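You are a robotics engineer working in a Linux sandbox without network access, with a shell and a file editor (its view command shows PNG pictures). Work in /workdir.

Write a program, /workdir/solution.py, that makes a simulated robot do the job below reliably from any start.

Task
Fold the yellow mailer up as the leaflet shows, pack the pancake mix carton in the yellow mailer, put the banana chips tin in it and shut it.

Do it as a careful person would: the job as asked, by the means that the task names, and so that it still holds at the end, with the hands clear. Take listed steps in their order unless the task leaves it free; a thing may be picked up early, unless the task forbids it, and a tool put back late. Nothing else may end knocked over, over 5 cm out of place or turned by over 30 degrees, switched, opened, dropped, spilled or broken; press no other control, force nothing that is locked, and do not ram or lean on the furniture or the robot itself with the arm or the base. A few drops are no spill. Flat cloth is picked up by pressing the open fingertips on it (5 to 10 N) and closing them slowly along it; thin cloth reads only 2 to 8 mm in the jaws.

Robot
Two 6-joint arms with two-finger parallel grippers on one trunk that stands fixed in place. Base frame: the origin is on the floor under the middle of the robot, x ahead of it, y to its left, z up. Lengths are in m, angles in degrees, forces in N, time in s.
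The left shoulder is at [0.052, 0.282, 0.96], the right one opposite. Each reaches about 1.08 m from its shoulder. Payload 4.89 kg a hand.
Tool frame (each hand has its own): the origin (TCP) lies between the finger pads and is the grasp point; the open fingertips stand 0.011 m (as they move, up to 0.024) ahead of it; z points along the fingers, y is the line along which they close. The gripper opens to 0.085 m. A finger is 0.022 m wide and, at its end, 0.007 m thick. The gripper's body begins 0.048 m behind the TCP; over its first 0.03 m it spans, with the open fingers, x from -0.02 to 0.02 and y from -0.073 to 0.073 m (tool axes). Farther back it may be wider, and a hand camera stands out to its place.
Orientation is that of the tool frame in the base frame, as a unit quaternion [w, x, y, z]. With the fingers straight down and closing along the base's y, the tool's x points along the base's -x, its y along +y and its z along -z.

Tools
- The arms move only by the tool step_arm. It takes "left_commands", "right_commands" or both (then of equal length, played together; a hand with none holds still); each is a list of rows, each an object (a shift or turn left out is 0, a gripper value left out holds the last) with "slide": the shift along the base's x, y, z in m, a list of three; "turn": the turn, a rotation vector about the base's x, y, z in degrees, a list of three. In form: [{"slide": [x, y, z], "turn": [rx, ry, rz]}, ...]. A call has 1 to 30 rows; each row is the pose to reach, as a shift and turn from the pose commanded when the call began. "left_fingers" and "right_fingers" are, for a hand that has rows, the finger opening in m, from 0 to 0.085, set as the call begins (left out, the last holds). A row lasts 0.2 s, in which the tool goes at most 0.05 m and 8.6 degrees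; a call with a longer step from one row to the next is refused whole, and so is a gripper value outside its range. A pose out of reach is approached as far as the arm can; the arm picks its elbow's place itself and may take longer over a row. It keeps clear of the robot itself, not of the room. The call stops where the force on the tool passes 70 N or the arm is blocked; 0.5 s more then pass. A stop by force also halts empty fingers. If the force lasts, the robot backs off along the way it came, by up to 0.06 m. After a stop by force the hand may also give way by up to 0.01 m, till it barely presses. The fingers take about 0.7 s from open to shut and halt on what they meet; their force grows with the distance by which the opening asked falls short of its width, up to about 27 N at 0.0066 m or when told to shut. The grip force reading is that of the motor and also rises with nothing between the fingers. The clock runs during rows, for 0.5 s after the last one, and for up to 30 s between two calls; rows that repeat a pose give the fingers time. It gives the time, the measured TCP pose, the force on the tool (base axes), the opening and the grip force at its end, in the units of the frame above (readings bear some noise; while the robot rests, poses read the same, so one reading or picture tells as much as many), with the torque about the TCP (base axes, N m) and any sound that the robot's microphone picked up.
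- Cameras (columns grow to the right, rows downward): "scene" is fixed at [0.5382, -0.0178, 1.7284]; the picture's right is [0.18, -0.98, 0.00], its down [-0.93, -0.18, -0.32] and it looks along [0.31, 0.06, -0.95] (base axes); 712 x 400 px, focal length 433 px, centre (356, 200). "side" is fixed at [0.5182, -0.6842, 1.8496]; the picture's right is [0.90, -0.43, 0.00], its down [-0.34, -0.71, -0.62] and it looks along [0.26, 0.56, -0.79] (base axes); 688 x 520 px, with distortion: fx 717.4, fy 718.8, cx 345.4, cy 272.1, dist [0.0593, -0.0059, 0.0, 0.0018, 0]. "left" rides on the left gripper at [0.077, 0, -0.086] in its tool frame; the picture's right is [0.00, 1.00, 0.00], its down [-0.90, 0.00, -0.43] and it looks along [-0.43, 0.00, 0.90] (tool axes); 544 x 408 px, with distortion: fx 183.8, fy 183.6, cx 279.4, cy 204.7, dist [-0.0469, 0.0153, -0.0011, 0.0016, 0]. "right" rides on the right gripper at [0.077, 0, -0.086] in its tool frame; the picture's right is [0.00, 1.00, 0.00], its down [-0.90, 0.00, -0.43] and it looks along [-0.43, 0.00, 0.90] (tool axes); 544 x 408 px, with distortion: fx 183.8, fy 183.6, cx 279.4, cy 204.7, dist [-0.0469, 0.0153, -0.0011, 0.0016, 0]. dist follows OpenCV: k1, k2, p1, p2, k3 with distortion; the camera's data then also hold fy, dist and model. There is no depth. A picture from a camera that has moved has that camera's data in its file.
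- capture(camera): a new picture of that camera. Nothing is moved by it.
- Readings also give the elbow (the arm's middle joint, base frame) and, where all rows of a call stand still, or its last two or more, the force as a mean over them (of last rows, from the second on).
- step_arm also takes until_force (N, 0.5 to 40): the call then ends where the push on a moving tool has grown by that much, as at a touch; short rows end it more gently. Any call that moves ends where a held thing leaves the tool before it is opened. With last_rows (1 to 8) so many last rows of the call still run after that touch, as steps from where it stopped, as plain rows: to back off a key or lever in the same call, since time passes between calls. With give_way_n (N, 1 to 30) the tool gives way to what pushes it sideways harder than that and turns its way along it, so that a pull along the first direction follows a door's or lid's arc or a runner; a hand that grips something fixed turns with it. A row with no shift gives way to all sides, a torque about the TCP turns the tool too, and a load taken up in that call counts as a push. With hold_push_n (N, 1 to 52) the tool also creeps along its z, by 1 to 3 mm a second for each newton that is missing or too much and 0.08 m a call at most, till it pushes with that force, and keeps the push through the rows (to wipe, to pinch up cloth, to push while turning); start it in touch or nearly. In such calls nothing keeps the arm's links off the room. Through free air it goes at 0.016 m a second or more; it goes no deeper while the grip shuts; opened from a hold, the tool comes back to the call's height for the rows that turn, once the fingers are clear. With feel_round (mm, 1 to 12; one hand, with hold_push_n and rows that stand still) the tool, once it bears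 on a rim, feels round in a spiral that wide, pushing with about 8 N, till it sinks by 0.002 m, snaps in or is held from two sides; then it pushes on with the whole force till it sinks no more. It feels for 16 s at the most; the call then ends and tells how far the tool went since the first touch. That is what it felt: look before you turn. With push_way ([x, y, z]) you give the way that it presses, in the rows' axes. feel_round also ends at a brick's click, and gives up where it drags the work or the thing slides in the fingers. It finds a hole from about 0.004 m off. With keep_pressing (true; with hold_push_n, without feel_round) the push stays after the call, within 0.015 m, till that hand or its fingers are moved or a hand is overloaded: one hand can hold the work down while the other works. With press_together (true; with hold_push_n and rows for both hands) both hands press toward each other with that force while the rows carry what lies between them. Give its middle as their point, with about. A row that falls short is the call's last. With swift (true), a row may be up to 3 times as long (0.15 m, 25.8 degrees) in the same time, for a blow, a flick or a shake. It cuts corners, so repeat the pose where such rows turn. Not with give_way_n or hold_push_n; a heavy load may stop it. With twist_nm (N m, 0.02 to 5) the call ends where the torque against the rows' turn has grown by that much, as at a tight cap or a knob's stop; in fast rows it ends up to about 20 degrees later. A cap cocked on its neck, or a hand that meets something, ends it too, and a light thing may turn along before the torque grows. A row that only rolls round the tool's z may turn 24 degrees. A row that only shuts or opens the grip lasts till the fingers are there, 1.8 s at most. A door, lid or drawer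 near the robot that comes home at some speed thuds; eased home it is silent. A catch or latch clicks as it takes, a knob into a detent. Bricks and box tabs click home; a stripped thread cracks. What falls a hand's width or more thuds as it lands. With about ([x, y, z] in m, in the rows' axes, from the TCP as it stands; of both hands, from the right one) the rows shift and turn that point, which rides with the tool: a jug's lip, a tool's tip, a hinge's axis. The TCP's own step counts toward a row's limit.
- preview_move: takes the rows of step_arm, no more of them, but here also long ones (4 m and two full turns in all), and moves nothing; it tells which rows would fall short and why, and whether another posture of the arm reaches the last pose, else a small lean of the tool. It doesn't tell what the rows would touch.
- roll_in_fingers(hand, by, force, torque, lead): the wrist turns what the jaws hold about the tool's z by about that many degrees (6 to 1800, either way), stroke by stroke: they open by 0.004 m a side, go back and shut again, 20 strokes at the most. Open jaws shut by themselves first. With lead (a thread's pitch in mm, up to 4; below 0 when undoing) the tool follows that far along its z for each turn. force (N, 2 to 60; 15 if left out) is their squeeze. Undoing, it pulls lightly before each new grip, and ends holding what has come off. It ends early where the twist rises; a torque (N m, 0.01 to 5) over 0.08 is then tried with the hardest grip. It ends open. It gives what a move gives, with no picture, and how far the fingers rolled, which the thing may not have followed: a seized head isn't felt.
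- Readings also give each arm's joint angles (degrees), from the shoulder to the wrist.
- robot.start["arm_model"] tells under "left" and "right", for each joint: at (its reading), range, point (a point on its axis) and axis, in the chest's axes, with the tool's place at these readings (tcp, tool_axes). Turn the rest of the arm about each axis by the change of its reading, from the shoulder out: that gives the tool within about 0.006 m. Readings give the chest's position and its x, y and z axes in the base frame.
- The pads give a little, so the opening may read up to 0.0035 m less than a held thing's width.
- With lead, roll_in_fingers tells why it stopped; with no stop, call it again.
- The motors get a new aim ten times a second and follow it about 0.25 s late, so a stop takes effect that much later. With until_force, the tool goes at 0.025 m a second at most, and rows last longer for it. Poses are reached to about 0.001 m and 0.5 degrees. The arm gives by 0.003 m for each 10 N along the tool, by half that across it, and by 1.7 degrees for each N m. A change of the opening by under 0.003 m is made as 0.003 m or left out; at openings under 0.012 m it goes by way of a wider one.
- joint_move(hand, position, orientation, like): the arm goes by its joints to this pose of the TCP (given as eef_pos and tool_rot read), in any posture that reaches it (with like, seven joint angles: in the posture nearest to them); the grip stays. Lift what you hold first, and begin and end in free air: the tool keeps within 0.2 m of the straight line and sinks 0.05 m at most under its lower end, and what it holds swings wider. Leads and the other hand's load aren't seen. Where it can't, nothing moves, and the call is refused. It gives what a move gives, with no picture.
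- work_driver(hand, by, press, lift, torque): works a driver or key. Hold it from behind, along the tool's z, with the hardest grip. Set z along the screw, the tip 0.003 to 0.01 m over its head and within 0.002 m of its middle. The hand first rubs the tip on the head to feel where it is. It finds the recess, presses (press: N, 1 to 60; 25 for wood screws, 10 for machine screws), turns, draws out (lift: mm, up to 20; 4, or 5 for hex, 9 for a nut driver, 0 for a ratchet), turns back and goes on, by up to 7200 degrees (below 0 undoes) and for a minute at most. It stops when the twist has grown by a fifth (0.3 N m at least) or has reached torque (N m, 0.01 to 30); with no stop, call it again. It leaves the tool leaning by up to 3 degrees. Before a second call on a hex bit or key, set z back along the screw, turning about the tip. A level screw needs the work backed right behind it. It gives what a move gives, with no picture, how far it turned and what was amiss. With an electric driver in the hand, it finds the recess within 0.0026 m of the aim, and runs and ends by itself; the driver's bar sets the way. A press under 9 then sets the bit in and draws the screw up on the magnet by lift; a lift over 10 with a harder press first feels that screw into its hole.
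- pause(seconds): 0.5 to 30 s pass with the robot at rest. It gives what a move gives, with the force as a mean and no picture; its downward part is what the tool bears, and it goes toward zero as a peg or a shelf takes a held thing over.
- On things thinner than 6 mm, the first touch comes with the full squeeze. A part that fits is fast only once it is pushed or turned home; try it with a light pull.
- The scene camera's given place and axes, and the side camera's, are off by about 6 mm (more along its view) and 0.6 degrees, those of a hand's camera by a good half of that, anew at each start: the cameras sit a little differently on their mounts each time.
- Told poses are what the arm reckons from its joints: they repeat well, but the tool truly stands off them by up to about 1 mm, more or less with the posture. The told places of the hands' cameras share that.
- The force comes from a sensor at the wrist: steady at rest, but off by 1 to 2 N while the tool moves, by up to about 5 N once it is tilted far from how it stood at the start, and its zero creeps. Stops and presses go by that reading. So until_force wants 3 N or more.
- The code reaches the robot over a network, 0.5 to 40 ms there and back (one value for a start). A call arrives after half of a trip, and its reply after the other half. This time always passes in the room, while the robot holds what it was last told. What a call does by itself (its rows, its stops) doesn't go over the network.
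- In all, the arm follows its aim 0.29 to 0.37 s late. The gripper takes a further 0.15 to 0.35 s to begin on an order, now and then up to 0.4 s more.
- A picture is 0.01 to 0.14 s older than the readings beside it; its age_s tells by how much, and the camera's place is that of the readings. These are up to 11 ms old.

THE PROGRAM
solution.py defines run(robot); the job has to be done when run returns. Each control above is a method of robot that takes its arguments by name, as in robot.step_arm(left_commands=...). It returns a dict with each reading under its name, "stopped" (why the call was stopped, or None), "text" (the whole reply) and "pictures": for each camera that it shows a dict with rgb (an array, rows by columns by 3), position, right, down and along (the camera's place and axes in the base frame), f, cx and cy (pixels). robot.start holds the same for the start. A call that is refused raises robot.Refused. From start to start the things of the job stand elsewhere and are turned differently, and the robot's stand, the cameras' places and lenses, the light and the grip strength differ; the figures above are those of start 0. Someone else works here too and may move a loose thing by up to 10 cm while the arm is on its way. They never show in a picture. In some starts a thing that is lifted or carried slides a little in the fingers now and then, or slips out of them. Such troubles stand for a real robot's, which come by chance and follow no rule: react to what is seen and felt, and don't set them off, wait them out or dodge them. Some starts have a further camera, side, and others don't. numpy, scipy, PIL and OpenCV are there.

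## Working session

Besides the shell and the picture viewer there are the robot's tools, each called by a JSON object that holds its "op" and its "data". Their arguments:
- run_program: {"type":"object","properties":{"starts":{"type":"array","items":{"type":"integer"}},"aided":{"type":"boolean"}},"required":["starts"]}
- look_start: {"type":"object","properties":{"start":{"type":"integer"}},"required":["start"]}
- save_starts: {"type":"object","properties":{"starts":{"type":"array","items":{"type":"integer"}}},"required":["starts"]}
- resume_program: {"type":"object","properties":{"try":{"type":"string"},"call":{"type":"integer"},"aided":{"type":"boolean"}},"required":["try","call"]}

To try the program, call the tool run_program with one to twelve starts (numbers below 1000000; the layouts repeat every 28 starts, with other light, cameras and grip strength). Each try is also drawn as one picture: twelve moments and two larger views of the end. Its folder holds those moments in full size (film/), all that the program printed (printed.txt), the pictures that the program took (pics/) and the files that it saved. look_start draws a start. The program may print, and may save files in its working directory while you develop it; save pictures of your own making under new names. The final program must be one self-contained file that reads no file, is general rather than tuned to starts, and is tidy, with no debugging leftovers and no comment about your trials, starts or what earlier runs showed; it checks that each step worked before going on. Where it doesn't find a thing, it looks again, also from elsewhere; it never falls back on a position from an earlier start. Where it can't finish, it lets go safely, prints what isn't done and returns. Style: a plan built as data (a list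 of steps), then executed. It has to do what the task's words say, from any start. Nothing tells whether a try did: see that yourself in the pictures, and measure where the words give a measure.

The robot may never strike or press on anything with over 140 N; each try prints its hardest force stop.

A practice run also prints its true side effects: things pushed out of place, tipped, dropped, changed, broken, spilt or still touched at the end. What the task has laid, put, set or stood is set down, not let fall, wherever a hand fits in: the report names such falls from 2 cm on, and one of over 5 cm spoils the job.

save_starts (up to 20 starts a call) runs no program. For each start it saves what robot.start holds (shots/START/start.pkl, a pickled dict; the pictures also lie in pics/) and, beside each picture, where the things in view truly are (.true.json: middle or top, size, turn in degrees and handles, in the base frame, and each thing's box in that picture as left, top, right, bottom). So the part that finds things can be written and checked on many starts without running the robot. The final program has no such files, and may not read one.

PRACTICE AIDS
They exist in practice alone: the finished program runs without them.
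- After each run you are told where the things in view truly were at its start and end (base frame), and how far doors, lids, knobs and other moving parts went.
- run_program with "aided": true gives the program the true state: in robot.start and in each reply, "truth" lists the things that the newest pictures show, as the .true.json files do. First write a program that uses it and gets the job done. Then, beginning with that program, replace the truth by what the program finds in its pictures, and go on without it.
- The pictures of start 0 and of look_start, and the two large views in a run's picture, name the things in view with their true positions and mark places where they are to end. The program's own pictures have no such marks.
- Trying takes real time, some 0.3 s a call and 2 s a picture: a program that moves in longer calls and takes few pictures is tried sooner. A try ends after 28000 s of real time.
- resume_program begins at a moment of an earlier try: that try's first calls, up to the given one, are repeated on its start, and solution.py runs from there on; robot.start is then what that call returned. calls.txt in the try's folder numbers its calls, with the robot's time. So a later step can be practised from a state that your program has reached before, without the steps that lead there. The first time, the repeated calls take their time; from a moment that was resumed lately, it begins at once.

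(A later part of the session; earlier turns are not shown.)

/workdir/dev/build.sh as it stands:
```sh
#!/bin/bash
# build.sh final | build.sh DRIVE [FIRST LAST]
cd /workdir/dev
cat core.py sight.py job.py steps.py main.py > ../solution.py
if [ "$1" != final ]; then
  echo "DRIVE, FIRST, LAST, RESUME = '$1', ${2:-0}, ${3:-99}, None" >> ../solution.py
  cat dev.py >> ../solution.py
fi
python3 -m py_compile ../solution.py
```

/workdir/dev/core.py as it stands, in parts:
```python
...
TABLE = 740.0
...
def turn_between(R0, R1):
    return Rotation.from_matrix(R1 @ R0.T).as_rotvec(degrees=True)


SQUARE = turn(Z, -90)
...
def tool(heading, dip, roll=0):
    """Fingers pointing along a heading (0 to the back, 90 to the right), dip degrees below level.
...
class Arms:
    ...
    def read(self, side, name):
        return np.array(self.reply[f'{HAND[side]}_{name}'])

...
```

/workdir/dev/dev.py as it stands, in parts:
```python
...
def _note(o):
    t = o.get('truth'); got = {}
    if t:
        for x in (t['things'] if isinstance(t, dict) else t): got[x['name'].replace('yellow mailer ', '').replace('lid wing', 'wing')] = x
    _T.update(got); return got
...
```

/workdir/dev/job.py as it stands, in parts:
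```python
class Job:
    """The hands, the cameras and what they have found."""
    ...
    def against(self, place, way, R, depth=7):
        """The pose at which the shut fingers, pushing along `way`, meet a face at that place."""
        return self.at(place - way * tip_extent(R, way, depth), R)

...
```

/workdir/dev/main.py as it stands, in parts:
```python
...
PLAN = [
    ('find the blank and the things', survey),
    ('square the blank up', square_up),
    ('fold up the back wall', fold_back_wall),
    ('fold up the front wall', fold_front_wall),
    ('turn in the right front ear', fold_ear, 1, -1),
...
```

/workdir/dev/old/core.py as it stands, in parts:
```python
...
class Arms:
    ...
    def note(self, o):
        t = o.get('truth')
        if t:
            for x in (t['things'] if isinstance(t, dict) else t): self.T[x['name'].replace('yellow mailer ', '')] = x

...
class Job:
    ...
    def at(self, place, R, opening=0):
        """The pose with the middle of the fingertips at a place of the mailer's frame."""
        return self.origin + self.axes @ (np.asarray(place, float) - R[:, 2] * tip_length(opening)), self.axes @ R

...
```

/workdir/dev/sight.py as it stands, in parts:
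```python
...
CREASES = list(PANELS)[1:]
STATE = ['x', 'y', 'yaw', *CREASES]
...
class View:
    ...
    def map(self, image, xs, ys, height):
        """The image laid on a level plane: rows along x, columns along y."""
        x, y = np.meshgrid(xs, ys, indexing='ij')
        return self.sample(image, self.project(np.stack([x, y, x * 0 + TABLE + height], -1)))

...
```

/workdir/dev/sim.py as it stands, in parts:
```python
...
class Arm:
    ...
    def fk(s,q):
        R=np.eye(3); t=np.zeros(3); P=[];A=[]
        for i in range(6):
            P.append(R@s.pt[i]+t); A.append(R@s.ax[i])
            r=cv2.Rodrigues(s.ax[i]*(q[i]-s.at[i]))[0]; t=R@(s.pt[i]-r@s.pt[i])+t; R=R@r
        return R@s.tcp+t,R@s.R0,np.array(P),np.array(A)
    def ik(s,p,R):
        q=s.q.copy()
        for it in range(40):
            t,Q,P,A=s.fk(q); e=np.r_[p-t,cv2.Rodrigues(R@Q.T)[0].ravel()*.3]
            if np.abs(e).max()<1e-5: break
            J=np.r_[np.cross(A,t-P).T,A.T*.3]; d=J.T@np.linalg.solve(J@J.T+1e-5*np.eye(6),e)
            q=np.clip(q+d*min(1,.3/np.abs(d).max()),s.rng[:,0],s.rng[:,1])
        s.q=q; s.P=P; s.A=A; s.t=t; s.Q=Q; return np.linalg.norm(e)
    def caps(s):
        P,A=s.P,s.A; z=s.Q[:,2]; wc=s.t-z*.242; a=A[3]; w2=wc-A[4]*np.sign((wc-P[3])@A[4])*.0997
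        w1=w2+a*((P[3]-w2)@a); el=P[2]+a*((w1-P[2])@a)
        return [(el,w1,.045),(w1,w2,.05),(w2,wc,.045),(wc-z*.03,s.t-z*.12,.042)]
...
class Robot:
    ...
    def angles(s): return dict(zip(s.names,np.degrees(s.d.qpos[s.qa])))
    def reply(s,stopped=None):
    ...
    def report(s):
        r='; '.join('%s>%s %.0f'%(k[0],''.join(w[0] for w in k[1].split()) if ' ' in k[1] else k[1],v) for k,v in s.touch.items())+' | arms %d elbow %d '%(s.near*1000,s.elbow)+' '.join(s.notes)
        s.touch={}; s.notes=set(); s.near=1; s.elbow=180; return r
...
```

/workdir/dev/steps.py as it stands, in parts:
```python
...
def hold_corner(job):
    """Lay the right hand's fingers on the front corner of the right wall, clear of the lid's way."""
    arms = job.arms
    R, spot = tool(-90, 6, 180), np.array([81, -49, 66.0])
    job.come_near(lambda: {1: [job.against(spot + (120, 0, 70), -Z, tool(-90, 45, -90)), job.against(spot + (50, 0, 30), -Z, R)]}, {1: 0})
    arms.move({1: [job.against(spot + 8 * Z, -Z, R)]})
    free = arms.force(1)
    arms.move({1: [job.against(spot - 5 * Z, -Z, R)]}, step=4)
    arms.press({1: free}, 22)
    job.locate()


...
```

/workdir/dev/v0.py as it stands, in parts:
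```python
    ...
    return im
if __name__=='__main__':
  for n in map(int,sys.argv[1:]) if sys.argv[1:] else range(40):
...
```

```bash
cd /workdir/dev; cat > tl.py <<'E'
"""Run the plan in the local stand-in, driven by its truth (no pictures)."""
import sys,time,pickle,numpy as np,sim,inspect
for f in('core.py','sight.py','job.py','steps.py','main.py'): exec(compile(open(f).read(),f,'exec'))
def T(j): return {x['name'].replace('yellow mailer ','').replace('lid wing','wing'):x for x in j.robot.reply()['truth']}
def locate(j,*a,**k):
    t=T(j); m=t['yellow mailer']; j.sight.mean[:len(STATE)]=[m['centre'][0]*1000,m['centre'][1]*1000,m['yaw'],*[t[n]['now'] for n in CREASES]]; return 1
def find(j,thing,floor=0):
    t=T(j)[thing.name]; return np.array([t['centre'][0]*1000,t['centre'][1]*1000,TABLE+floor]),t['yaw']
Job.locate,Job.look,Job.find=locate,lambda j:[],find
_sa=sim.Robot.step_arm
def sa(s,**k):
    o=_sa(s,**k); c=s.arm['left'].caps(); s.ymax=max([getattr(s,'ymax',(0,))]+[(round((p[1]+q[2])*1000),round(p[0]*1000),round((p[2]-q[2])*1000)) for q in c for p in q[:2] if p[2]-q[2]<.95]); return o
sim.Robot.step_arm=sa
def go(edge,lane,first=1,last=99,**kw):
    r=sim.Robot(edge=edge/1000,box=(edge/1000+.11,lane/1000+.03,-110),carton=(.85,lane/1000+.33,113),tin=(.87,lane/1000-.33),**kw); j=Job(r); j.edge,j.lane=edge,lane; j.locate()
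    for w,f,*a in PLAN[first:last]:
        r.ymax=(0,)
        try: f(j,*a)
        except Trouble as e: print('TROUBLE',e)
        rep=r.report(); print(w[:28],'t%d'%r.d.time,' '.join('%s=%d'%(''.join(x[0] for x in n.split()),v) for n,v in r.angles().items() if abs(v-OLD.get(n,0))>3),rep[rep.index('|'):],r.ymax); OLD.update(r.angles())
OLD={}
if __name__=='__main__': go(*map(int,sys.argv[1:]))
E
(time python3 tl.py 650 -20 > /tmp/a.txt 2>&1 &  python3 tl.py 650 160 > /tmp/b.txt 2>&1; wait); cat /tmp/a.txt /tmp/b.txt | cut -c1-160
```

```text
square the blank up t17  | arms 211 elbow 74  (357, 627, 890)
fold up the back wall t52 bw=85 | arms 162 elbow 40  (454, 814, 859)
fold up the front wall t86 fw=83 | arms 158 elbow 83  (429, 630, 888)
turn in the right front ear t100 fw=78 rfe=81 | arms 246 elbow 95  (425, 577, 842)
turn in the right back ear t114 rbe=77 | arms 246 elbow 64  (425, 577, 842)
bring the right flap over th t123  | arms 335 elbow 82  (425, 577, 842)
raise the right wall t135 bw=79 rfe=82 row=46 | arms 250 elbow 116  (419, 670, 871)
roll the right wall over its t153 fw=84 bw=84 rfe=89 rbe=89 row=89 rwt=90 riw=89 | arms 162 elbow 82  (419, 670, 871)
take hold of the right wall t159  | arms 182 elbow 83  (419, 670, 871)
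turn in the left front ear t173 lfe=80 | arms 172 elbow 87  (537, 560, 918)
turn in the left back ear t187 lbe=80 | arms 174 elbow 52  (533, 682, 936)
bring the left flap over the t189  | arms 306 elbow 101  (533, 682, 936)
raise the left wall t202 low=46 | arms 102 elbow 89  (343, 420, 785)
roll the left wall over its  t221 lfe=89 lbe=89 low=89 lwt=90 liw=89 | arms 75 elbow 79  (538, 532, 912)
slide the tray in from the e t227  | arms 127 elbow 86  (0,)
pack the pancake mix carton t242  | arms 112 elbow 58  (352, 850, 948)
pack the banana chips tin t257  | arms 141 elbow 54  (0,)
turn in the lid's right wing t284 fw=88 rlw=84 | arms 65 elbow 45  (134, 660, 943)
turn in the lid's left wing t313 rlw=80 llw=84 | arms 65 elbow 46  (410, 877, 934)
hold the mailer down t321  | arms 457 elbow 94  (381, 740, 916)
crease the tuck flap t338 tf=50 | arms 134 elbow 48  (169, 563, 735)
shut the lid t361 bw=90 l=77 tf=96 rlw=88 llw=88 | arms 138 elbow 42  (41, 618, 906)
take the hands away t367  | arms 167 elbow 60  (0,)
square the blank up t17  | arms 211 elbow 74  (514, 588, 896)
fold up the back wall t52 bw=85 | arms 162 elbow 49  (610, 787, 885)
fold up the front wall t86 fw=83 | arms 157 elbow 82  (580, 600, 919)
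turn in the right front ear t100 fw=78 rfe=82 | arms 246 elbow 83  (574, 544, 877)
turn in the right back ear t114 rbe=75 rlw=10 | arms 246 elbow 57  (574, 544, 877)
bring the right flap over th t123  | arms 335 elbow 86  (575, 625, 894)
raise the right wall t135 bw=79 rfe=82 row=46 | arms 246 elbow 94  (573, 648, 898)
roll the right wall over its t153 fw=84 bw=84 rfe=89 rbe=89 row=89 rwt=90 riw=89 | arms 162 elbow 57  (573, 648, 898)
take hold of the right wall t161  | arms 182 elbow 69  (573, 648, 898)
turn in the left front ear t175 lfe=81 | arms 172 elbow 90  (686, 544, 950)
turn in the left back ear t189 lbe=80 | arms 174 elbow 49  (614, 794, 925)
bring the left flap over the t191  | arms 306 elbow 80  (614, 794, 925)
raise the left wall t204 low=46 | arms 104 elbow 84  (498, 366, 781)
roll the left wall over its  t222 lfe=89 lbe=89 low=89 lwt=90 liw=89 | arms 75 elbow 94  (682, 510, 942)
slide the tray in from the e t227  | arms 127 elbow 78  (0,)
pack the pancake mix carton t243  | arms 112 elbow 59  (532, 850, 948)
pack the banana chips tin t257  | arms 141 elbow 40  (0,)
turn in the lid's right wing t285 fw=88 rlw=84 | arms 65 elbow 40  (253, 660, 943)
turn in the lid's left wing t314 rlw=80 llw=84 | arms 65 elbow 41  (531, 874, 934)
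hold the mailer down t322  | arms 457 elbow 82 right ARM LOW right fast joint (501, 737, 916)
crease the tuck flap t339 tf=50 | arms 134 elbow 63  (300, 540, 735)
shut the lid t361 bw=90 l=77 tf=96 rlw=88 llw=88 | arms 138 elbow 59  (160, 617, 906)
take the hands away t368  | arms 167 elbow 73 right ARM LOW (0,)
real	1m41.140s
user	1m40.270s
sys	0m0.059s
```

```bash
cd /workdir/dev; cat > /tmp/q.py <<'E'
import sim,numpy as np
exec(open('core.py').read())
np.set_printoptions(precision=0,suppress=True,linewidth=200)
def follow(a,poses):
    p,R=a.fk(a.q)[:2]; worst=0; low=9; q5=[]
    for q,Q in poses:
        w=turn_between(R,Q); n=int(max(np.linalg.norm(q/1000-p)/.045,np.linalg.norm(w)/8.4))+1
        for i in range(1,n+1):
            q0=a.q.copy(); a.ik(p+(q/1000-p)*i/n,cv2.Rodrigues(np.radians(w)*i/n)[0]@R); worst=max(worst,np.degrees(np.abs(a.q-q0).max())); q5.append(np.degrees(a.q[4]))
            low=min([low]+[x[2]-c[2] for c in a.caps()[:3] for x in c[:2]])
        p,R=q/1000,Q
    return 'step %d low %d q5 %d..%d'%(worst,low*1000-740,min(q5),max(q5)),np.degrees(a.q)
for hd in(-90,-105,-120,-70):
  for edge in(600,650):
    for lane in(-20,40,100,160):
        a=sim.Arm('right'); o=np.array([edge+66,lane,740.]); at=lambda p,R:(o+SQUARE@(np.array(p,float)-R[:,2]*24),SQUARE@R)
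        follow(a,[at((220,-60,150),tool(-90,78))]); R=tool(hd,6,180); s=np.array([81,-49,72.])
        print(hd,edge,lane,*follow(a,[at(s+(120,0,70),tool(hd,45,-90)),at(s+(50,0,30),R),at(s,R)]))
E
cp /tmp/q.py q_.py; python3 q_.py; rm q_.py
```

```text
-90 600 -20 step 10 low 54 q5 10..75 [ -8.  44. 107.  97.  10.  36.]
-90 600 40 step 24 low 54 q5 6..75 [ -2.  49. 111. 141.   6.  71.]
-90 600 100 step 28 low -6 q5 6..75 [  4.  62. 102. 198.   7. 124.]
-90 600 160 step 32 low -35 q5 7..75 [ 10.  68.  91. 217.  12. 149.]
-90 650 -20 step 10 low 54 q5 9..75 [-8. 48. 98. 95. 10. 38.]
-90 650 40 step 23 low 54 q5 6..75 [ -2.  52. 102. 137.   6.  73.]
-90 650 100 step 25 low -3 q5 6..75 [  4.  64.  94. 189.   7. 122.]
-90 650 160 step 32 low -33 q5 7..75 [  9.  70.  82. 209.  11. 147.]
-105 600 -20 step 5 low 54 q5 22..75 [-7. 51. 88. 65. 22. 15.]
-105 600 40 step 6 low 54 q5 17..75 [-1. 51. 88. 70. 17. 20.]
-105 600 100 step 6 low 54 q5 12..75 [ 4. 52. 88. 79. 12. 29.]
-105 600 160 step 12 low 54 q5 7..75 [ 10.  53.  89. 101.   8.  49.]
-105 650 -20 step 6 low 54 q5 21..75 [-6. 55. 78. 59. 22. 15.]
-105 650 40 step 6 low 54 q5 16..75 [-1. 56. 77. 64. 17. 20.]
-105 650 100 step 6 low 54 q5 12..75 [ 4. 56. 77. 73. 12. 29.]
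-105 650 160 step 10 low 54 q5 8..75 [ 9. 57. 78. 91.  8. 45.]
-120 600 -20 step 5 low 54 q5 34..76 [-4. 58. 71. 50. 34.  9.]
-120 600 40 step 5 low 54 q5 29..76 [ 1. 59. 69. 51. 29. 11.]
-120 600 100 step 5 low 54 q5 24..75 [ 6. 60. 67. 51. 24. 13.]
-120 600 160 step 5 low 54 q5 19..75 [11. 62. 63. 53. 20. 17.]
-120 650 -20 step 5 low 54 q5 33..76 [-3. 64. 58. 43. 34.  9.]
-120 650 40 step 5 low 54 q5 29..76 [ 1. 65. 56. 43. 29. 11.]
-120 650 100 step 5 low 54 q5 24..75 [ 6. 67. 53. 44. 25. 13.]
-120 650 160 step 5 low 54 q5 20..75 [10. 69. 48. 44. 21. 16.]
-70 600 -20 step 32 low -39 q5 8..75 [ -8.  65. 112. 240.  13. 154.]
-70 600 40 step 23 low -45 q5 13..75 [ -0.  66. 107. 246.  20. 164.]
-70 600 100 step 18 low -47 q5 18..75 [  7.  67. 103. 246.  27. 168.]
-70 600 160 step 15 low -48 q5 24..75 [ 14.  68.  97. 244.  34. 171.]
-70 650 -20 step 30 low -40 q5 9..75 [ -7.  66. 103. 234.  14. 155.]
-70 650 40 step 22 low -45 q5 13..75 [ -0.  67.  99. 239.  20. 164.]
-70 650 100 step 18 low -47 q5 18..75 [  6.  68.  95. 239.  27. 168.]
-70 650 160 step 15 low -48 q5 23..75 [ 12.  70.  89. 238.  33. 171.]
```

```bash
cd /workdir/dev; python3 - <<'E'
s=open('steps.py').read()
s=s.replace("R, spot = tool(-90, 6, 180), np.array([81, -49, 66.0])","R, spot = tool(-112, 6, 180), np.array([82, -48, 66.0])").replace("-Z, tool(-90, 45, -90)), job.against(spot + (50, 0, 30)","-Z, tool(-112, 45, -90)), job.against(spot + (50, 0, 30)")
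open('steps.py','w').write(s)
E
./build.sh truth
```

```text
(no output)
```

{"op": "run_program", "data": {"starts": [26,1,5,8,12,25], "aided": true}}

```text
start 26: the program ran to its end; ended at 295 s after 236 calls; force stops 0; side effects: kit box left side is still touched; kit box left inner is still touched; picture: runs/018_start26/film.png
truly, at the start (base frame, m): yellow mailer middle [0.756, -0.012, 0.741], turned -109.0 degrees; pancake mix carton middle [0.813, 0.29, 0.75], turned 134.0 degrees; yellow mailer inside top [0.76, -0.014, 0.743], turned -109.0 degrees; banana chips tin middle [0.786, -0.297, 0.749], turned -115.0 degrees; yellow mailer right inner wall middle [0.695, -0.191, 0.741], turned to 0.0 degrees (shut 90.0, open 0.0); yellow mailer right wall top middle [0.706, -0.159, 0.741], turned to 0.0 degrees (shut 90.0, open 0.0); yellow mailer right outer wall middle [0.718, -0.126, 0.741], turned to -0.0 degrees (shut 90.0, open 0.0); cutlery drawer middle [0.33, 0.788, 0.738], slid to 0.0 (shut 0.0, open 0.34); yellow mailer right front ear middle [0.642, -0.088, 0.741], turned to -0.0 degrees (shut 90.0, open 0.0); yellow mailer right back ear middle [0.801, -0.142, 0.741], turned to 0.0 degrees (shut 90.0, open 0.0); yellow mailer right lid wing middle [0.885, -0.162, 0.741], turned to 0.0 degrees (shut 90.0, open 0.0); yellow mailer front wall middle [0.675, 0.015, 0.741], turned to 0.0 degrees (shut 90.0, open 0.0); yellow mailer back wall middle [0.837, -0.04, 0.741], turned to -0.0 degrees (shut 90.0, open 0.0)
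truly, at the end (base frame, m): yellow mailer middle [0.648, 0.007, 0.768], turned -83.0 degrees; pancake mix carton middle [0.813, 0.29, 0.75], turned 134.0 degrees; yellow mailer inside top [0.652, 0.007, 0.769], turned -83.0 degrees; banana chips tin middle [0.786, -0.297, 0.749], turned -115.0 degrees; yellow mailer left wall top middle [0.639, 0.082, 0.858], turned to 72.6 degrees (shut 90.0, open 0.0); yellow mailer left inner wall middle [0.643, 0.052, 0.844], turned to 41.6 degrees (shut 90.0, open 0.0); yellow mailer left outer wall middle [0.638, 0.088, 0.826], turned to 77.1 degrees (shut 90.0, open 0.0); yellow mailer left front ear middle [0.609, 0.075, 0.823], turned to 88.2 degrees (shut 90.0, open 0.0); yellow mailer left back ear middle [0.67, 0.083, 0.823], turned to 88.2 degrees (shut 90.0, open 0.0); yellow mailer left lid wing middle [0.697, 0.074, 0.908], turned to 0.1 degrees (shut 90.0, open 0.0); yellow mailer right wall top middle [0.66, -0.093, 0.803], turned to 84.6 degrees (shut 90.0, open 0.0); yellow mailer right front ear middle [0.628, -0.086, 0.772], turned to 89.5 degrees (shut 90.0, open 0.0); yellow mailer right inner wall middle [0.659, -0.08, 0.775], turned to 94.7 degrees (shut 90.0, open 0.0); yellow mailer right outer wall middle [0.66, -0.086, 0.772], turned to 89.6 degrees (shut 90.0, open 0.0); yellow mailer right lid wing middle [0.72, -0.115, 0.848], turned to 0.0 degrees (shut 90.0, open 0.0); yellow mailer front wall middle [0.595, -0.009, 0.798], turned to 88.5 degrees (shut 90.0, open 0.0)
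truly, parts that move: yellow mailer right inner wall turns from 90 (shut) to 0 (open) degrees: 0 at the start, 0 to 109.7 on the way, 94.7 at the end; yellow mailer right wall top turns from 90 (shut) to 0 (open) degrees: 0 at the start, -0.1 to 91.6 on the way, 84.6 at the end; yellow mailer right outer wall turns from 90 (shut) to 0 (open) degrees: -0 at the start, -0 to 90.4 on the way, 89.6 at the end; cutlery drawer slides from 0 (shut) to 340 (open) mm: 0 at the start, 0 to 0 on the way, 0 at the end; yellow mailer right front ear turns from 90 (shut) to 0 (open) degrees: -0 at the start, -70.7 to 151 on the way, 89.5 at the end; yellow mailer right back ear turns from 90 (shut) to 0 (open) degrees: 0 at the start, -48.8 to 148.3 on the way, 89.5 at the end; yellow mailer right lid wing turns from 90 (shut) to 0 (open) degrees: 0 at the start, 0 to 0 on the way, 0 at the end; yellow mailer front wall turns from 90 (shut) to 0 (open) degrees: 0 at the start, -3 to 158.8 on the way, 88.5 at the end
Stopped, as stopped in row 2 (left hand): the held thing left the tool; the commanded pose is now the measured one. Not done: roll the left wall over its ears; slide the tray in from the edge; pack the pancake mix carton; pack the banana chips tin; turn in the lid's right wing; turn in the lid's left wing; hold the mailer down; crease the tuck flap; shut the lid; take the hands away.

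start 1: the program ran to its end; ended at 469 s after 395 calls; force stops 0; side effects: none; picture: runs/018_start1/film.png
truly, at the start (base frame, m): yellow mailer middle [0.694, -0.023, 0.741], turned -95.0 degrees; pancake mix carton middle [0.813, 0.389, 0.75], turned 162.0 degrees; yellow mailer inside top [0.698, -0.024, 0.743], turned -95.0 degrees; banana chips tin middle [0.814, -0.264, 0.749], turned -77.0 degrees; yellow mailer right front ear middle [0.601, -0.125, 0.741], turned to -0.0 degrees (shut 90.0, open 0.0); yellow mailer right inner wall middle [0.678, -0.212, 0.741], turned to 0.0 degrees (shut 90.0, open 0.0); yellow mailer right wall top middle [0.681, -0.178, 0.741], turned to 0.0 degrees (shut 90.0, open 0.0); yellow mailer right outer wall middle [0.684, -0.143, 0.741], turned to -0.0 degrees (shut 90.0, open 0.0); yellow mailer front wall middle [0.609, -0.016, 0.741], turned to -0.0 degrees (shut 90.0, open 0.0); yellow mailer right back ear middle [0.769, -0.139, 0.741], turned to 0.0 degrees (shut 90.0, open 0.0); cutlery drawer middle [0.33, 0.838, 0.738], slid to 0.0 (shut 0.0, open 0.34); yellow mailer back wall middle [0.779, -0.03, 0.741], turned to -0.0 degrees (shut 90.0, open 0.0); yellow mailer left front ear middle [0.619, 0.092, 0.741], turned to -0.0 degrees (shut 90.0, open 0.0); yellow mailer right lid wing middle [0.855, -0.137, 0.741], turned to 0.0 degrees (shut 90.0, open 0.0); yellow mailer left outer wall middle [0.704, 0.096, 0.741], turned to -0.0 degrees (shut 90.0, open 0.0); yellow mailer lid middle [0.863, -0.038, 0.741], turned to -0.0 degrees (shut 90.0, open 0.0)
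truly, at the end (base frame, m): yellow mailer middle [0.673, 0.038, 0.741], turned -90.0 degrees; pancake mix carton middle [0.673, 0.042, 0.753], turned 90.0 degrees; yellow mailer inside top [0.677, 0.038, 0.743], turned -90.0 degrees; banana chips tin middle [0.668, 0.037, 0.772], turned -77.0 degrees; yellow mailer right wall top middle [0.673, -0.047, 0.805], turned to 89.7 degrees (shut 90.0, open 0.0); yellow mailer right outer wall middle [0.673, -0.051, 0.773], turned to 89.6 degrees (shut 90.0, open 0.0); yellow mailer right lid wing middle [0.668, -0.037, 0.802], turned to 95.5 degrees (shut 90.0, open 0.0); yellow mailer right inner wall middle [0.673, -0.044, 0.774], turned to 89.6 degrees (shut 90.0, open 0.0); yellow mailer lid middle [0.676, 0.038, 0.823], turned to 67.9 degrees (shut 90.0, open 0.0); yellow mailer tuck flap middle [0.625, 0.038, 0.814], turned to 104.4 degrees (shut 90.0, open 0.0); yellow mailer front wall middle [0.618, 0.038, 0.773], turned to 89.4 degrees (shut 90.0, open 0.0); yellow mailer left lid wing middle [0.668, 0.113, 0.802], turned to 94.7 degrees (shut 90.0, open 0.0); yellow mailer back wall middle [0.726, 0.038, 0.773], turned to 91.2 degrees (shut 90.0, open 0.0); yellow mailer left wall top middle [0.672, 0.123, 0.805], turned to 87.4 degrees (shut 90.0, open 0.0); yellow mailer left inner wall middle [0.672, 0.119, 0.774], turned to 91.9 degrees (shut 90.0, open 0.0); yellow mailer left outer wall middle [0.672, 0.126, 0.773], turned to 89.6 degrees (shut 90.0, open 0.0)
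truly, parts that move: yellow mailer right front ear turns from 90 (shut) to 0 (open) degrees: -0 at the start, -68.9 to 152.4 on the way, 89.5 at the end; yellow mailer right inner wall turns from 90 (shut) to 0 (open) degrees: 0 at the start, 0 to 110 on the way, 89.6 at the end; yellow mailer right wall top turns from 90 (shut) to 0 (open) degrees: 0 at the start, -0.1 to 91.3 on the way, 89.7 at the end; yellow mailer right outer wall turns from 90 (shut) to 0 (open) degrees: -0 at the start, -0 to 90.4 on the way, 89.6 at the end; yellow mailer front wall turns from 90 (shut) to 0 (open) degrees: -0 at the start, -2.9 to 158.2 on the way, 89.4 at the end; yellow mailer right back ear turns from 90 (shut) to 0 (open) degrees: 0 at the start, -49.1 to 149.2 on the way, 89.5 at the end; cutlery drawer slides from 0 (shut) to 340 (open) mm: 0 at the start, 0 to 0 on the way, 0 at the end; yellow mailer back wall turns from 90 (shut) to 0 (open) degrees: -0 at the start, -0.3 to 152.2 on the way, 91.2 at the end
Stopped, as stopped in row 7 (left hand): the held thing left the tool; the commanded pose is now the measured one. Not done: shut the lid; take the hands away.

start 5: the program ran to its end; ended at 512 s after 435 calls; force stops 0; side effects: none; picture: runs/018_start5/film.png
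truly, at the start (base frame, m): yellow mailer middle [0.768, 0.118, 0.741], turned -57.0 degrees; pancake mix carton middle [0.772, 0.429, 0.75], turned -24.0 degrees; yellow mailer inside top [0.772, 0.12, 0.743], turned -57.0 degrees; banana chips tin middle [0.77, -0.131, 0.749], turned -92.0 degrees; yellow mailer left inner wall middle [0.665, 0.276, 0.741], turned to 0.0 degrees (shut 90.0, open 0.0); yellow mailer left wall top middle [0.684, 0.248, 0.741], turned to 0.0 degrees (shut 90.0, open 0.0); yellow mailer left outer wall middle [0.703, 0.218, 0.741], turned to -0.0 degrees (shut 90.0, open 0.0); yellow mailer left back ear middle [0.779, 0.255, 0.741], turned to 0.0 degrees (shut 90.0, open 0.0); yellow mailer left lid wing middle [0.856, 0.295, 0.741], turned to 0.0 degrees (shut 90.0, open 0.0); yellow mailer right front ear middle [0.758, -0.019, 0.741], turned to -0.0 degrees (shut 90.0, open 0.0); yellow mailer left front ear middle [0.639, 0.163, 0.741], turned to -0.0 degrees (shut 90.0, open 0.0); yellow mailer front wall middle [0.697, 0.071, 0.741], turned to 0.0 degrees (shut 90.0, open 0.0); yellow mailer right wall top middle [0.853, -0.012, 0.741], turned to 0.0 degrees (shut 90.0, open 0.0); yellow mailer right inner wall middle [0.872, -0.04, 0.741], turned to 0.0 degrees (shut 90.0, open 0.0); yellow mailer right outer wall middle [0.834, 0.018, 0.741], turned to -0.0 degrees (shut 90.0, open 0.0); yellow mailer back wall middle [0.84, 0.165, 0.741], turned to -0.0 degrees (shut 90.0, open 0.0)
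truly, at the end (base frame, m): yellow mailer middle [0.666, 0.136, 0.741], turned -90.0 degrees; pancake mix carton middle [0.669, 0.14, 0.753], turned -92.0 degrees; yellow mailer inside top [0.67, 0.136, 0.743], turned -90.0 degrees; banana chips tin middle [0.66, 0.135, 0.772], turned -90.0 degrees; yellow mailer right wall top middle [0.665, 0.05, 0.805], turned to 89.6 degrees (shut 90.0, open 0.0); yellow mailer right front ear middle [0.635, 0.051, 0.771], turned to 89.5 degrees (shut 90.0, open 0.0); yellow mailer right outer wall middle [0.665, 0.047, 0.773], turned to 89.6 degrees (shut 90.0, open 0.0); yellow mailer right inner wall middle [0.665, 0.054, 0.774], turned to 89.7 degrees (shut 90.0, open 0.0); yellow mailer left wall top middle [0.666, 0.221, 0.805], turned to 89.9 degrees (shut 90.0, open 0.0); yellow mailer left front ear middle [0.636, 0.221, 0.771], turned to 89.5 degrees (shut 90.0, open 0.0); yellow mailer left outer wall middle [0.666, 0.224, 0.773], turned to 89.5 degrees (shut 90.0, open 0.0); yellow mailer left inner wall middle [0.666, 0.217, 0.774], turned to 89.5 degrees (shut 90.0, open 0.0); yellow mailer right back ear middle [0.75, 0.027, 0.742], turned to 1.3 degrees (shut 90.0, open 0.0); yellow mailer front wall middle [0.612, 0.136, 0.773], turned to 90.3 degrees (shut 90.0, open 0.0); yellow mailer left back ear middle [0.75, 0.244, 0.742], turned to 0.5 degrees (shut 90.0, open 0.0); yellow mailer back wall middle [0.751, 0.136, 0.742], turned to 0.0 degrees (shut 90.0, open 0.0)
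truly, parts that move: yellow mailer left inner wall turns from 90 (shut) to 0 (open) degrees: 0 at the start, 0 to 110.3 on the way, 89.5 at the end; yellow mailer left wall top turns from 90 (shut) to 0 (open) degrees: 0 at the start, 0 to 100.2 on the way, 89.9 at the end; yellow mailer left outer wall turns from 90 (shut) to 0 (open) degrees: -0 at the start, -0 to 90.4 on the way, 89.5 at the end; yellow mailer left back ear turns from 90 (shut) to 0 (open) degrees: 0 at the start, 0 to 0.6 on the way, 0.5 at the end; yellow mailer left lid wing turns from 90 (shut) to 0 (open) degrees: 0 at the start, 0 to 0.5 on the way, 0.5 at the end; yellow mailer right front ear turns from 90 (shut) to 0 (open) degrees: -0 at the start, -68.6 to 150.6 on the way, 89.5 at the end; yellow mailer left front ear turns from 90 (shut) to 0 (open) degrees: -0 at the start, -68.6 to 151.1 on the way, 89.5 at the end; yellow mailer front wall turns from 90 (shut) to 0 (open) degrees: 0 at the start, -2.7 to 158.1 on the way, 90.3 at the end
The mailer is folded, packed and shut.

start 8: the program ran to its end; ended at 495 s after 430 calls; force stops 0; side effects: none; picture: runs/018_start8/film.png
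truly, at the start (base frame, m): yellow mailer middle [0.775, 0.111, 0.741], turned -125.0 degrees; pancake mix carton middle [0.833, 0.476, 0.75], turned -30.0 degrees; yellow mailer inside top [0.778, 0.109, 0.743], turned -125.0 degrees; banana chips tin middle [0.819, -0.185, 0.749], turned -93.0 degrees; yellow mailer right inner wall middle [0.666, -0.044, 0.741], turned to 0.0 degrees (shut 90.0, open 0.0); yellow mailer right wall top middle [0.686, -0.016, 0.741], turned to 0.0 degrees (shut 90.0, open 0.0); yellow mailer right back ear middle [0.781, -0.027, 0.741], turned to 0.0 degrees (shut 90.0, open 0.0); yellow mailer right outer wall middle [0.706, 0.013, 0.741], turned to -0.0 degrees (shut 90.0, open 0.0); cutlery drawer middle [0.38, 0.938, 0.738], slid to 0.0 (shut 0.0, open 0.34); yellow mailer right lid wing middle [0.856, -0.069, 0.741], turned to 0.0 degrees (shut 90.0, open 0.0); yellow mailer right front ear middle [0.644, 0.071, 0.741], turned to -0.0 degrees (shut 90.0, open 0.0); yellow mailer back wall middle [0.845, 0.061, 0.741], turned to -0.0 degrees (shut 90.0, open 0.0)
truly, at the end (base frame, m): yellow mailer right wall top middle [0.721, -0.007, 0.805], turned to 88.0 degrees (shut 90.0, open 0.0); yellow mailer right outer wall middle [0.721, -0.01, 0.773], turned to 89.6 degrees (shut 90.0, open 0.0); yellow mailer right inner wall middle [0.721, -0.003, 0.774], turned to 91.3 degrees (shut 90.0, open 0.0); yellow mailer right lid wing middle [0.723, 0.004, 0.779], turned to 96.1 degrees (shut 90.0, open 0.0); yellow mailer left wall top middle [0.724, 0.163, 0.805], turned to 89.1 degrees (shut 90.0, open 0.0); yellow mailer left outer wall middle [0.724, 0.167, 0.773], turned to 89.6 degrees (shut 90.0, open 0.0); yellow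 mailer left lid wing middle [0.725, 0.153, 0.779], turned to 95.7 degrees (shut 90.0, open 0.0); yellow mailer left inner wall middle [0.724, 0.16, 0.774], turned to 90.2 degrees (shut 90.0, open 0.0); yellow mailer lid middle [0.723, 0.078, 0.802], turned to 91.5 degrees (shut 90.0, open 0.0); yellow mailer front wall middle [0.668, 0.079, 0.773], turned to 89.4 degrees (shut 90.0, open 0.0); yellow mailer back wall middle [0.776, 0.077, 0.773], turned to 91.0 degrees (shut 90.0, open 0.0)
truly, parts that move: yellow mailer right inner wall turns from 90 (shut) to 0 (open) degrees: 0 at the start, 0 to 109.9 on the way, 91.3 at the end; yellow mailer right wall top turns from 90 (shut) to 0 (open) degrees: 0 at the start, -0.1 to 92.3 on the way, 88 at the end; yellow mailer right back ear turns from 90 (shut) to 0 (open) degrees: 0 at the start, -51.7 to 149.7 on the way, 89.9 at the end; yellow mailer right outer wall turns from 90 (shut) to 0 (open) degrees: -0 at the start, -0 to 90.4 on the way, 89.6 at the end; cutlery drawer slides from 0 (shut) to 340 (open) mm: 0 at the start, 0 to 0 on the way, 0 at the end; yellow mailer right lid wing turns from 90 (shut) to 0 (open) degrees: 0 at the start, 0 to 162.6 on the way, 96.1 at the end; yellow mailer right front ear turns from 90 (shut) to 0 (open) degrees: -0 at the start, -68 to 150.9 on the way, 89.9 at the end; yellow mailer back wall turns from 90 (shut) to 0 (open) degrees: -0 at the start, -0.3 to 153 on the way, 91 at the end
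The mailer is folded, packed and shut.

start 12: the program ran to its end; ended at 280 s after 239 calls; force stops 0; side effects: none; picture: runs/018_start12/film.png
truly, at the start (base frame, m): yellow mailer middle [0.714, -0.095, 0.741], turned -101.0 degrees; pancake mix carton middle [0.812, 0.296, 0.75], turned 62.0 degrees; yellow mailer inside top [0.718, -0.096, 0.743], turned -101.0 degrees; banana chips tin middle [0.806, -0.305, 0.749], turned -83.0 degrees; yellow mailer left inner wall middle [0.751, 0.09, 0.741], turned to 0.0 degrees (shut 90.0, open 0.0); yellow mailer left wall top middle [0.744, 0.057, 0.741], turned to 0.0 degrees (shut 90.0, open 0.0); yellow mailer right inner wall middle [0.678, -0.281, 0.741], turned to 0.0 degrees (shut 90.0, open 0.0); yellow mailer left front ear middle [0.653, 0.028, 0.741], turned to -0.0 degrees (shut 90.0, open 0.0); yellow mailer left outer wall middle [0.737, 0.022, 0.741], turned to -0.0 degrees (shut 90.0, open 0.0); yellow mailer right wall top middle [0.684, -0.247, 0.741], turned to 0.0 degrees (shut 90.0, open 0.0); yellow mailer right outer wall middle [0.691, -0.213, 0.741], turned to -0.0 degrees (shut 90.0, open 0.0); yellow mailer right front ear middle [0.611, -0.186, 0.741], turned to -0.0 degrees (shut 90.0, open 0.0); yellow mailer right back ear middle [0.776, -0.218, 0.741], turned to 0.0 degrees (shut 90.0, open 0.0); yellow mailer left back ear middle [0.818, -0.005, 0.741], turned to 0.0 degrees (shut 90.0, open 0.0); yellow mailer front wall middle [0.631, -0.079, 0.741], turned to 0.0 degrees (shut 90.0, open 0.0); yellow mailer right lid wing middle [0.861, -0.226, 0.741], turned to 0.0 degrees (shut 90.0, open 0.0)
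truly, at the end (base frame, m): yellow mailer middle [0.647, 0.002, 0.765], turned -83.0 degrees; pancake mix carton middle [0.812, 0.296, 0.75], turned 62.0 degrees; yellow mailer inside top [0.651, 0.002, 0.766], turned -83.0 degrees; banana chips tin middle [0.806, -0.305, 0.749], turned -83.0 degrees; yellow mailer left wall top middle [0.636, 0.086, 0.853], turned to 63.6 degrees (shut 90.0, open 0.0); yellow mailer left inner wall middle [0.64, 0.055, 0.842], turned to 51.4 degrees (shut 90.0, open 0.0); yellow mailer left outer wall middle [0.636, 0.088, 0.82], turned to 71.8 degrees (shut 90.0, open 0.0); yellow mailer left front ear middle [0.607, 0.072, 0.817], turned to 87.7 degrees (shut 90.0, open 0.0); yellow mailer left back ear middle [0.668, 0.08, 0.817], turned to 87.6 degrees (shut 90.0, open 0.0); yellow mailer left lid wing middle [0.695, 0.074, 0.903], turned to 0.1 degrees (shut 90.0, open 0.0); yellow mailer right wall top middle [0.659, -0.096, 0.803], turned to 84.9 degrees (shut 90.0, open 0.0); yellow mailer right front ear middle [0.627, -0.092, 0.772], turned to 89.5 degrees (shut 90.0, open 0.0); yellow mailer right inner wall middle [0.657, -0.085, 0.775], turned to 94.4 degrees (shut 90.0, open 0.0); yellow mailer right outer wall middle [0.658, -0.091, 0.772], turned to 89.6 degrees (shut 90.0, open 0.0); yellow mailer right lid wing middle [0.719, -0.117, 0.85], turned to 0.0 degrees (shut 90.0, open 0.0); yellow mailer front wall middle [0.593, -0.013, 0.795], turned to 88.5 degrees (shut 90.0, open 0.0)
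truly, parts that move: yellow mailer left inner wall turns from 90 (shut) to 0 (open) degrees: 0 at the start, 0 to 84.8 on the way, 51.4 at the end; yellow mailer left wall top turns from 90 (shut) to 0 (open) degrees: 0 at the start, 0 to 99.5 on the way, 63.6 at the end; yellow mailer right inner wall turns from 90 (shut) to 0 (open) degrees: 0 at the start, 0 to 110 on the way, 94.4 at the end; yellow mailer left front ear turns from 90 (shut) to 0 (open) degrees: -0 at the start, -69.7 to 152 on the way, 87.7 at the end; yellow mailer left outer wall turns from 90 (shut) to 0 (open) degrees: -0 at the start, -0 to 90.4 on the way, 71.8 at the end; yellow mailer right wall top turns from 90 (shut) to 0 (open) degrees: 0 at the start, -0.1 to 91.4 on the way, 84.9 at the end; yellow mailer right outer wall turns from 90 (shut) to 0 (open) degrees: -0 at the start, -0 to 90.4 on the way, 89.6 at the end; yellow mailer right front ear turns from 90 (shut) to 0 (open) degrees: -0 at the start, -69.7 to 151.5 on the way, 89.5 at the end
Stopped, as stopped in row 2 (left hand): the held thing left the tool; the commanded pose is now the measured one. Not done: roll the left wall over its ears; slide the tray in from the edge; pack the pancake mix carton; pack the banana chips tin; turn in the lid's right wing; turn in the lid's left wing; hold the mailer down; crease the tuck flap; shut the lid; take the hands away.

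start 25: the program ran to its end; ended at 226 s after 202 calls; force stops 0; side effects: none; picture: runs/018_start25/film.png
truly, at the start (base frame, m): yellow mailer middle [0.783, 0.053, 0.741], turned -153.0 degrees; pancake mix carton middle [0.839, 0.358, 0.75], turned 23.0 degrees; yellow mailer inside top [0.784, 0.049, 0.743], turned -153.0 degrees; banana chips tin middle [0.793, -0.275, 0.749], turned -66.0 degrees; yellow mailer right lid wing middle [0.771, -0.144, 0.741], turned to 0.0 degrees (shut 90.0, open 0.0); yellow mailer right back ear middle [0.724, -0.072, 0.741], turned to 0.0 degrees (shut 90.0, open 0.0); yellow mailer right inner wall middle [0.614, -0.034, 0.741], turned to 0.0 degrees (shut 90.0, open 0.0); yellow mailer front wall middle [0.744, 0.129, 0.741], turned to 0.0 degrees (shut 90.0, open 0.0); yellow mailer right wall top middle [0.645, -0.018, 0.741], turned to 0.0 degrees (shut 90.0, open 0.0); yellow mailer right front ear middle [0.647, 0.078, 0.741], turned to -0.0 degrees (shut 90.0, open 0.0); yellow mailer right outer wall middle [0.676, -0.002, 0.741], turned to -0.0 degrees (shut 90.0, open 0.0); yellow mailer left front ear middle [0.841, 0.177, 0.741], turned to -0.0 degrees (shut 90.0, open 0.0); yellow mailer lid middle [0.86, -0.098, 0.741], turned to -0.0 degrees (shut 90.0, open 0.0); yellow mailer tuck flap middle [0.897, -0.169, 0.741], turned to -0.0 degrees (shut 90.0, open 0.0); yellow mailer back wall middle [0.822, -0.023, 0.741], turned to -0.0 degrees (shut 90.0, open 0.0); yellow mailer left outer wall middle [0.889, 0.108, 0.741], turned to -0.0 degrees (shut 90.0, open 0.0)
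truly, at the end (base frame, m): yellow mailer middle [0.651, 0.014, 0.741], turned -95.0 degrees; pancake mix carton middle [0.839, 0.358, 0.75], turned 23.0 degrees; yellow mailer inside top [0.655, 0.014, 0.743], turned -95.0 degrees; banana chips tin middle [0.793, -0.275, 0.749], turned -66.0 degrees; yellow mailer right inner wall middle [0.642, -0.089, 0.818], turned to 34.6 degrees (shut 90.0, open 0.0); yellow mailer right lid wing middle [0.707, -0.091, 0.857], turned to 0.0 degrees (shut 90.0, open 0.0); yellow mailer left wall top middle [0.663, 0.168, 0.742], turned to 0.0 degrees (shut 90.0, open 0.0); yellow mailer left outer wall middle [0.66, 0.133, 0.742], turned to 0.3 degrees (shut 90.0, open 0.0); yellow mailer left back ear middle [0.726, 0.115, 0.771], turned to -24.2 degrees (shut 90.0, open 0.0); yellow mailer left lid wing middle [0.723, 0.109, 0.857], turned to 0.1 degrees (shut 90.0, open 0.0); yellow mailer left inner wall middle [0.666, 0.202, 0.742], turned to 0.0 degrees (shut 90.0, open 0.0); yellow mailer right wall top middle [0.641, -0.113, 0.794], turned to 51.7 degrees (shut 90.0, open 0.0); yellow mailer right front ear middle [0.611, -0.069, 0.774], turned to 88.4 degrees (shut 90.0, open 0.0); yellow mailer right back ear middle [0.677, -0.075, 0.774], turned to 85.8 degrees (shut 90.0, open 0.0); yellow mailer lid middle [0.715, 0.009, 0.857], turned to 0.4 degrees (shut 90.0, open 0.0); yellow mailer left front ear middle [0.588, 0.123, 0.77], turned to -37.5 degrees (shut 90.0, open 0.0)
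truly, parts that move: yellow mailer right lid wing turns from 90 (shut) to 0 (open) degrees: 0 at the start, 0 to 0 on the way, 0 at the end; yellow mailer right back ear turns from 90 (shut) to 0 (open) degrees: 0 at the start, -46.8 to 148.5 on the way, 85.8 at the end; yellow mailer right inner wall turns from 90 (shut) to 0 (open) degrees: 0 at the start, 0 to 69.6 on the way, 34.6 at the end; yellow mailer front wall turns from 90 (shut) to 0 (open) degrees: 0 at the start, -2.8 to 158.1 on the way, 84.5 at the end; yellow mailer right wall top turns from 90 (shut) to 0 (open) degrees: 0 at the start, -0.1 to 91.6 on the way, 51.7 at the end; yellow mailer right front ear turns from 90 (shut) to 0 (open) degrees: -0 at the start, -68.5 to 152.1 on the way, 88.4 at the end; yellow mailer right outer wall turns from 90 (shut) to 0 (open) degrees: -0 at the start, -0 to 90.4 on the way, 51.1 at the end; yellow mailer left front ear turns from 90 (shut) to 0 (open) degrees: -0 at the start, -68.5 to 0.1 on the way, -37.5 at the end
Stopped, as stopped in row 2 (right hand): the held thing left the tool; the commanded pose is now the measured one. Not done: roll the right wall over its ears; take hold of the right wall; turn in the left front ear; turn in the left back ear; bring the left flap over the edge; raise the left wall; roll the left wall over its ears; slide the tray in from the edge; pack the pancake mix carton; pack the banana chips tin; turn in the lid's right wing; turn in the lid's left wing; hold the mailer down; crease the tuck flap; shut the lid; take the hands away.
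```

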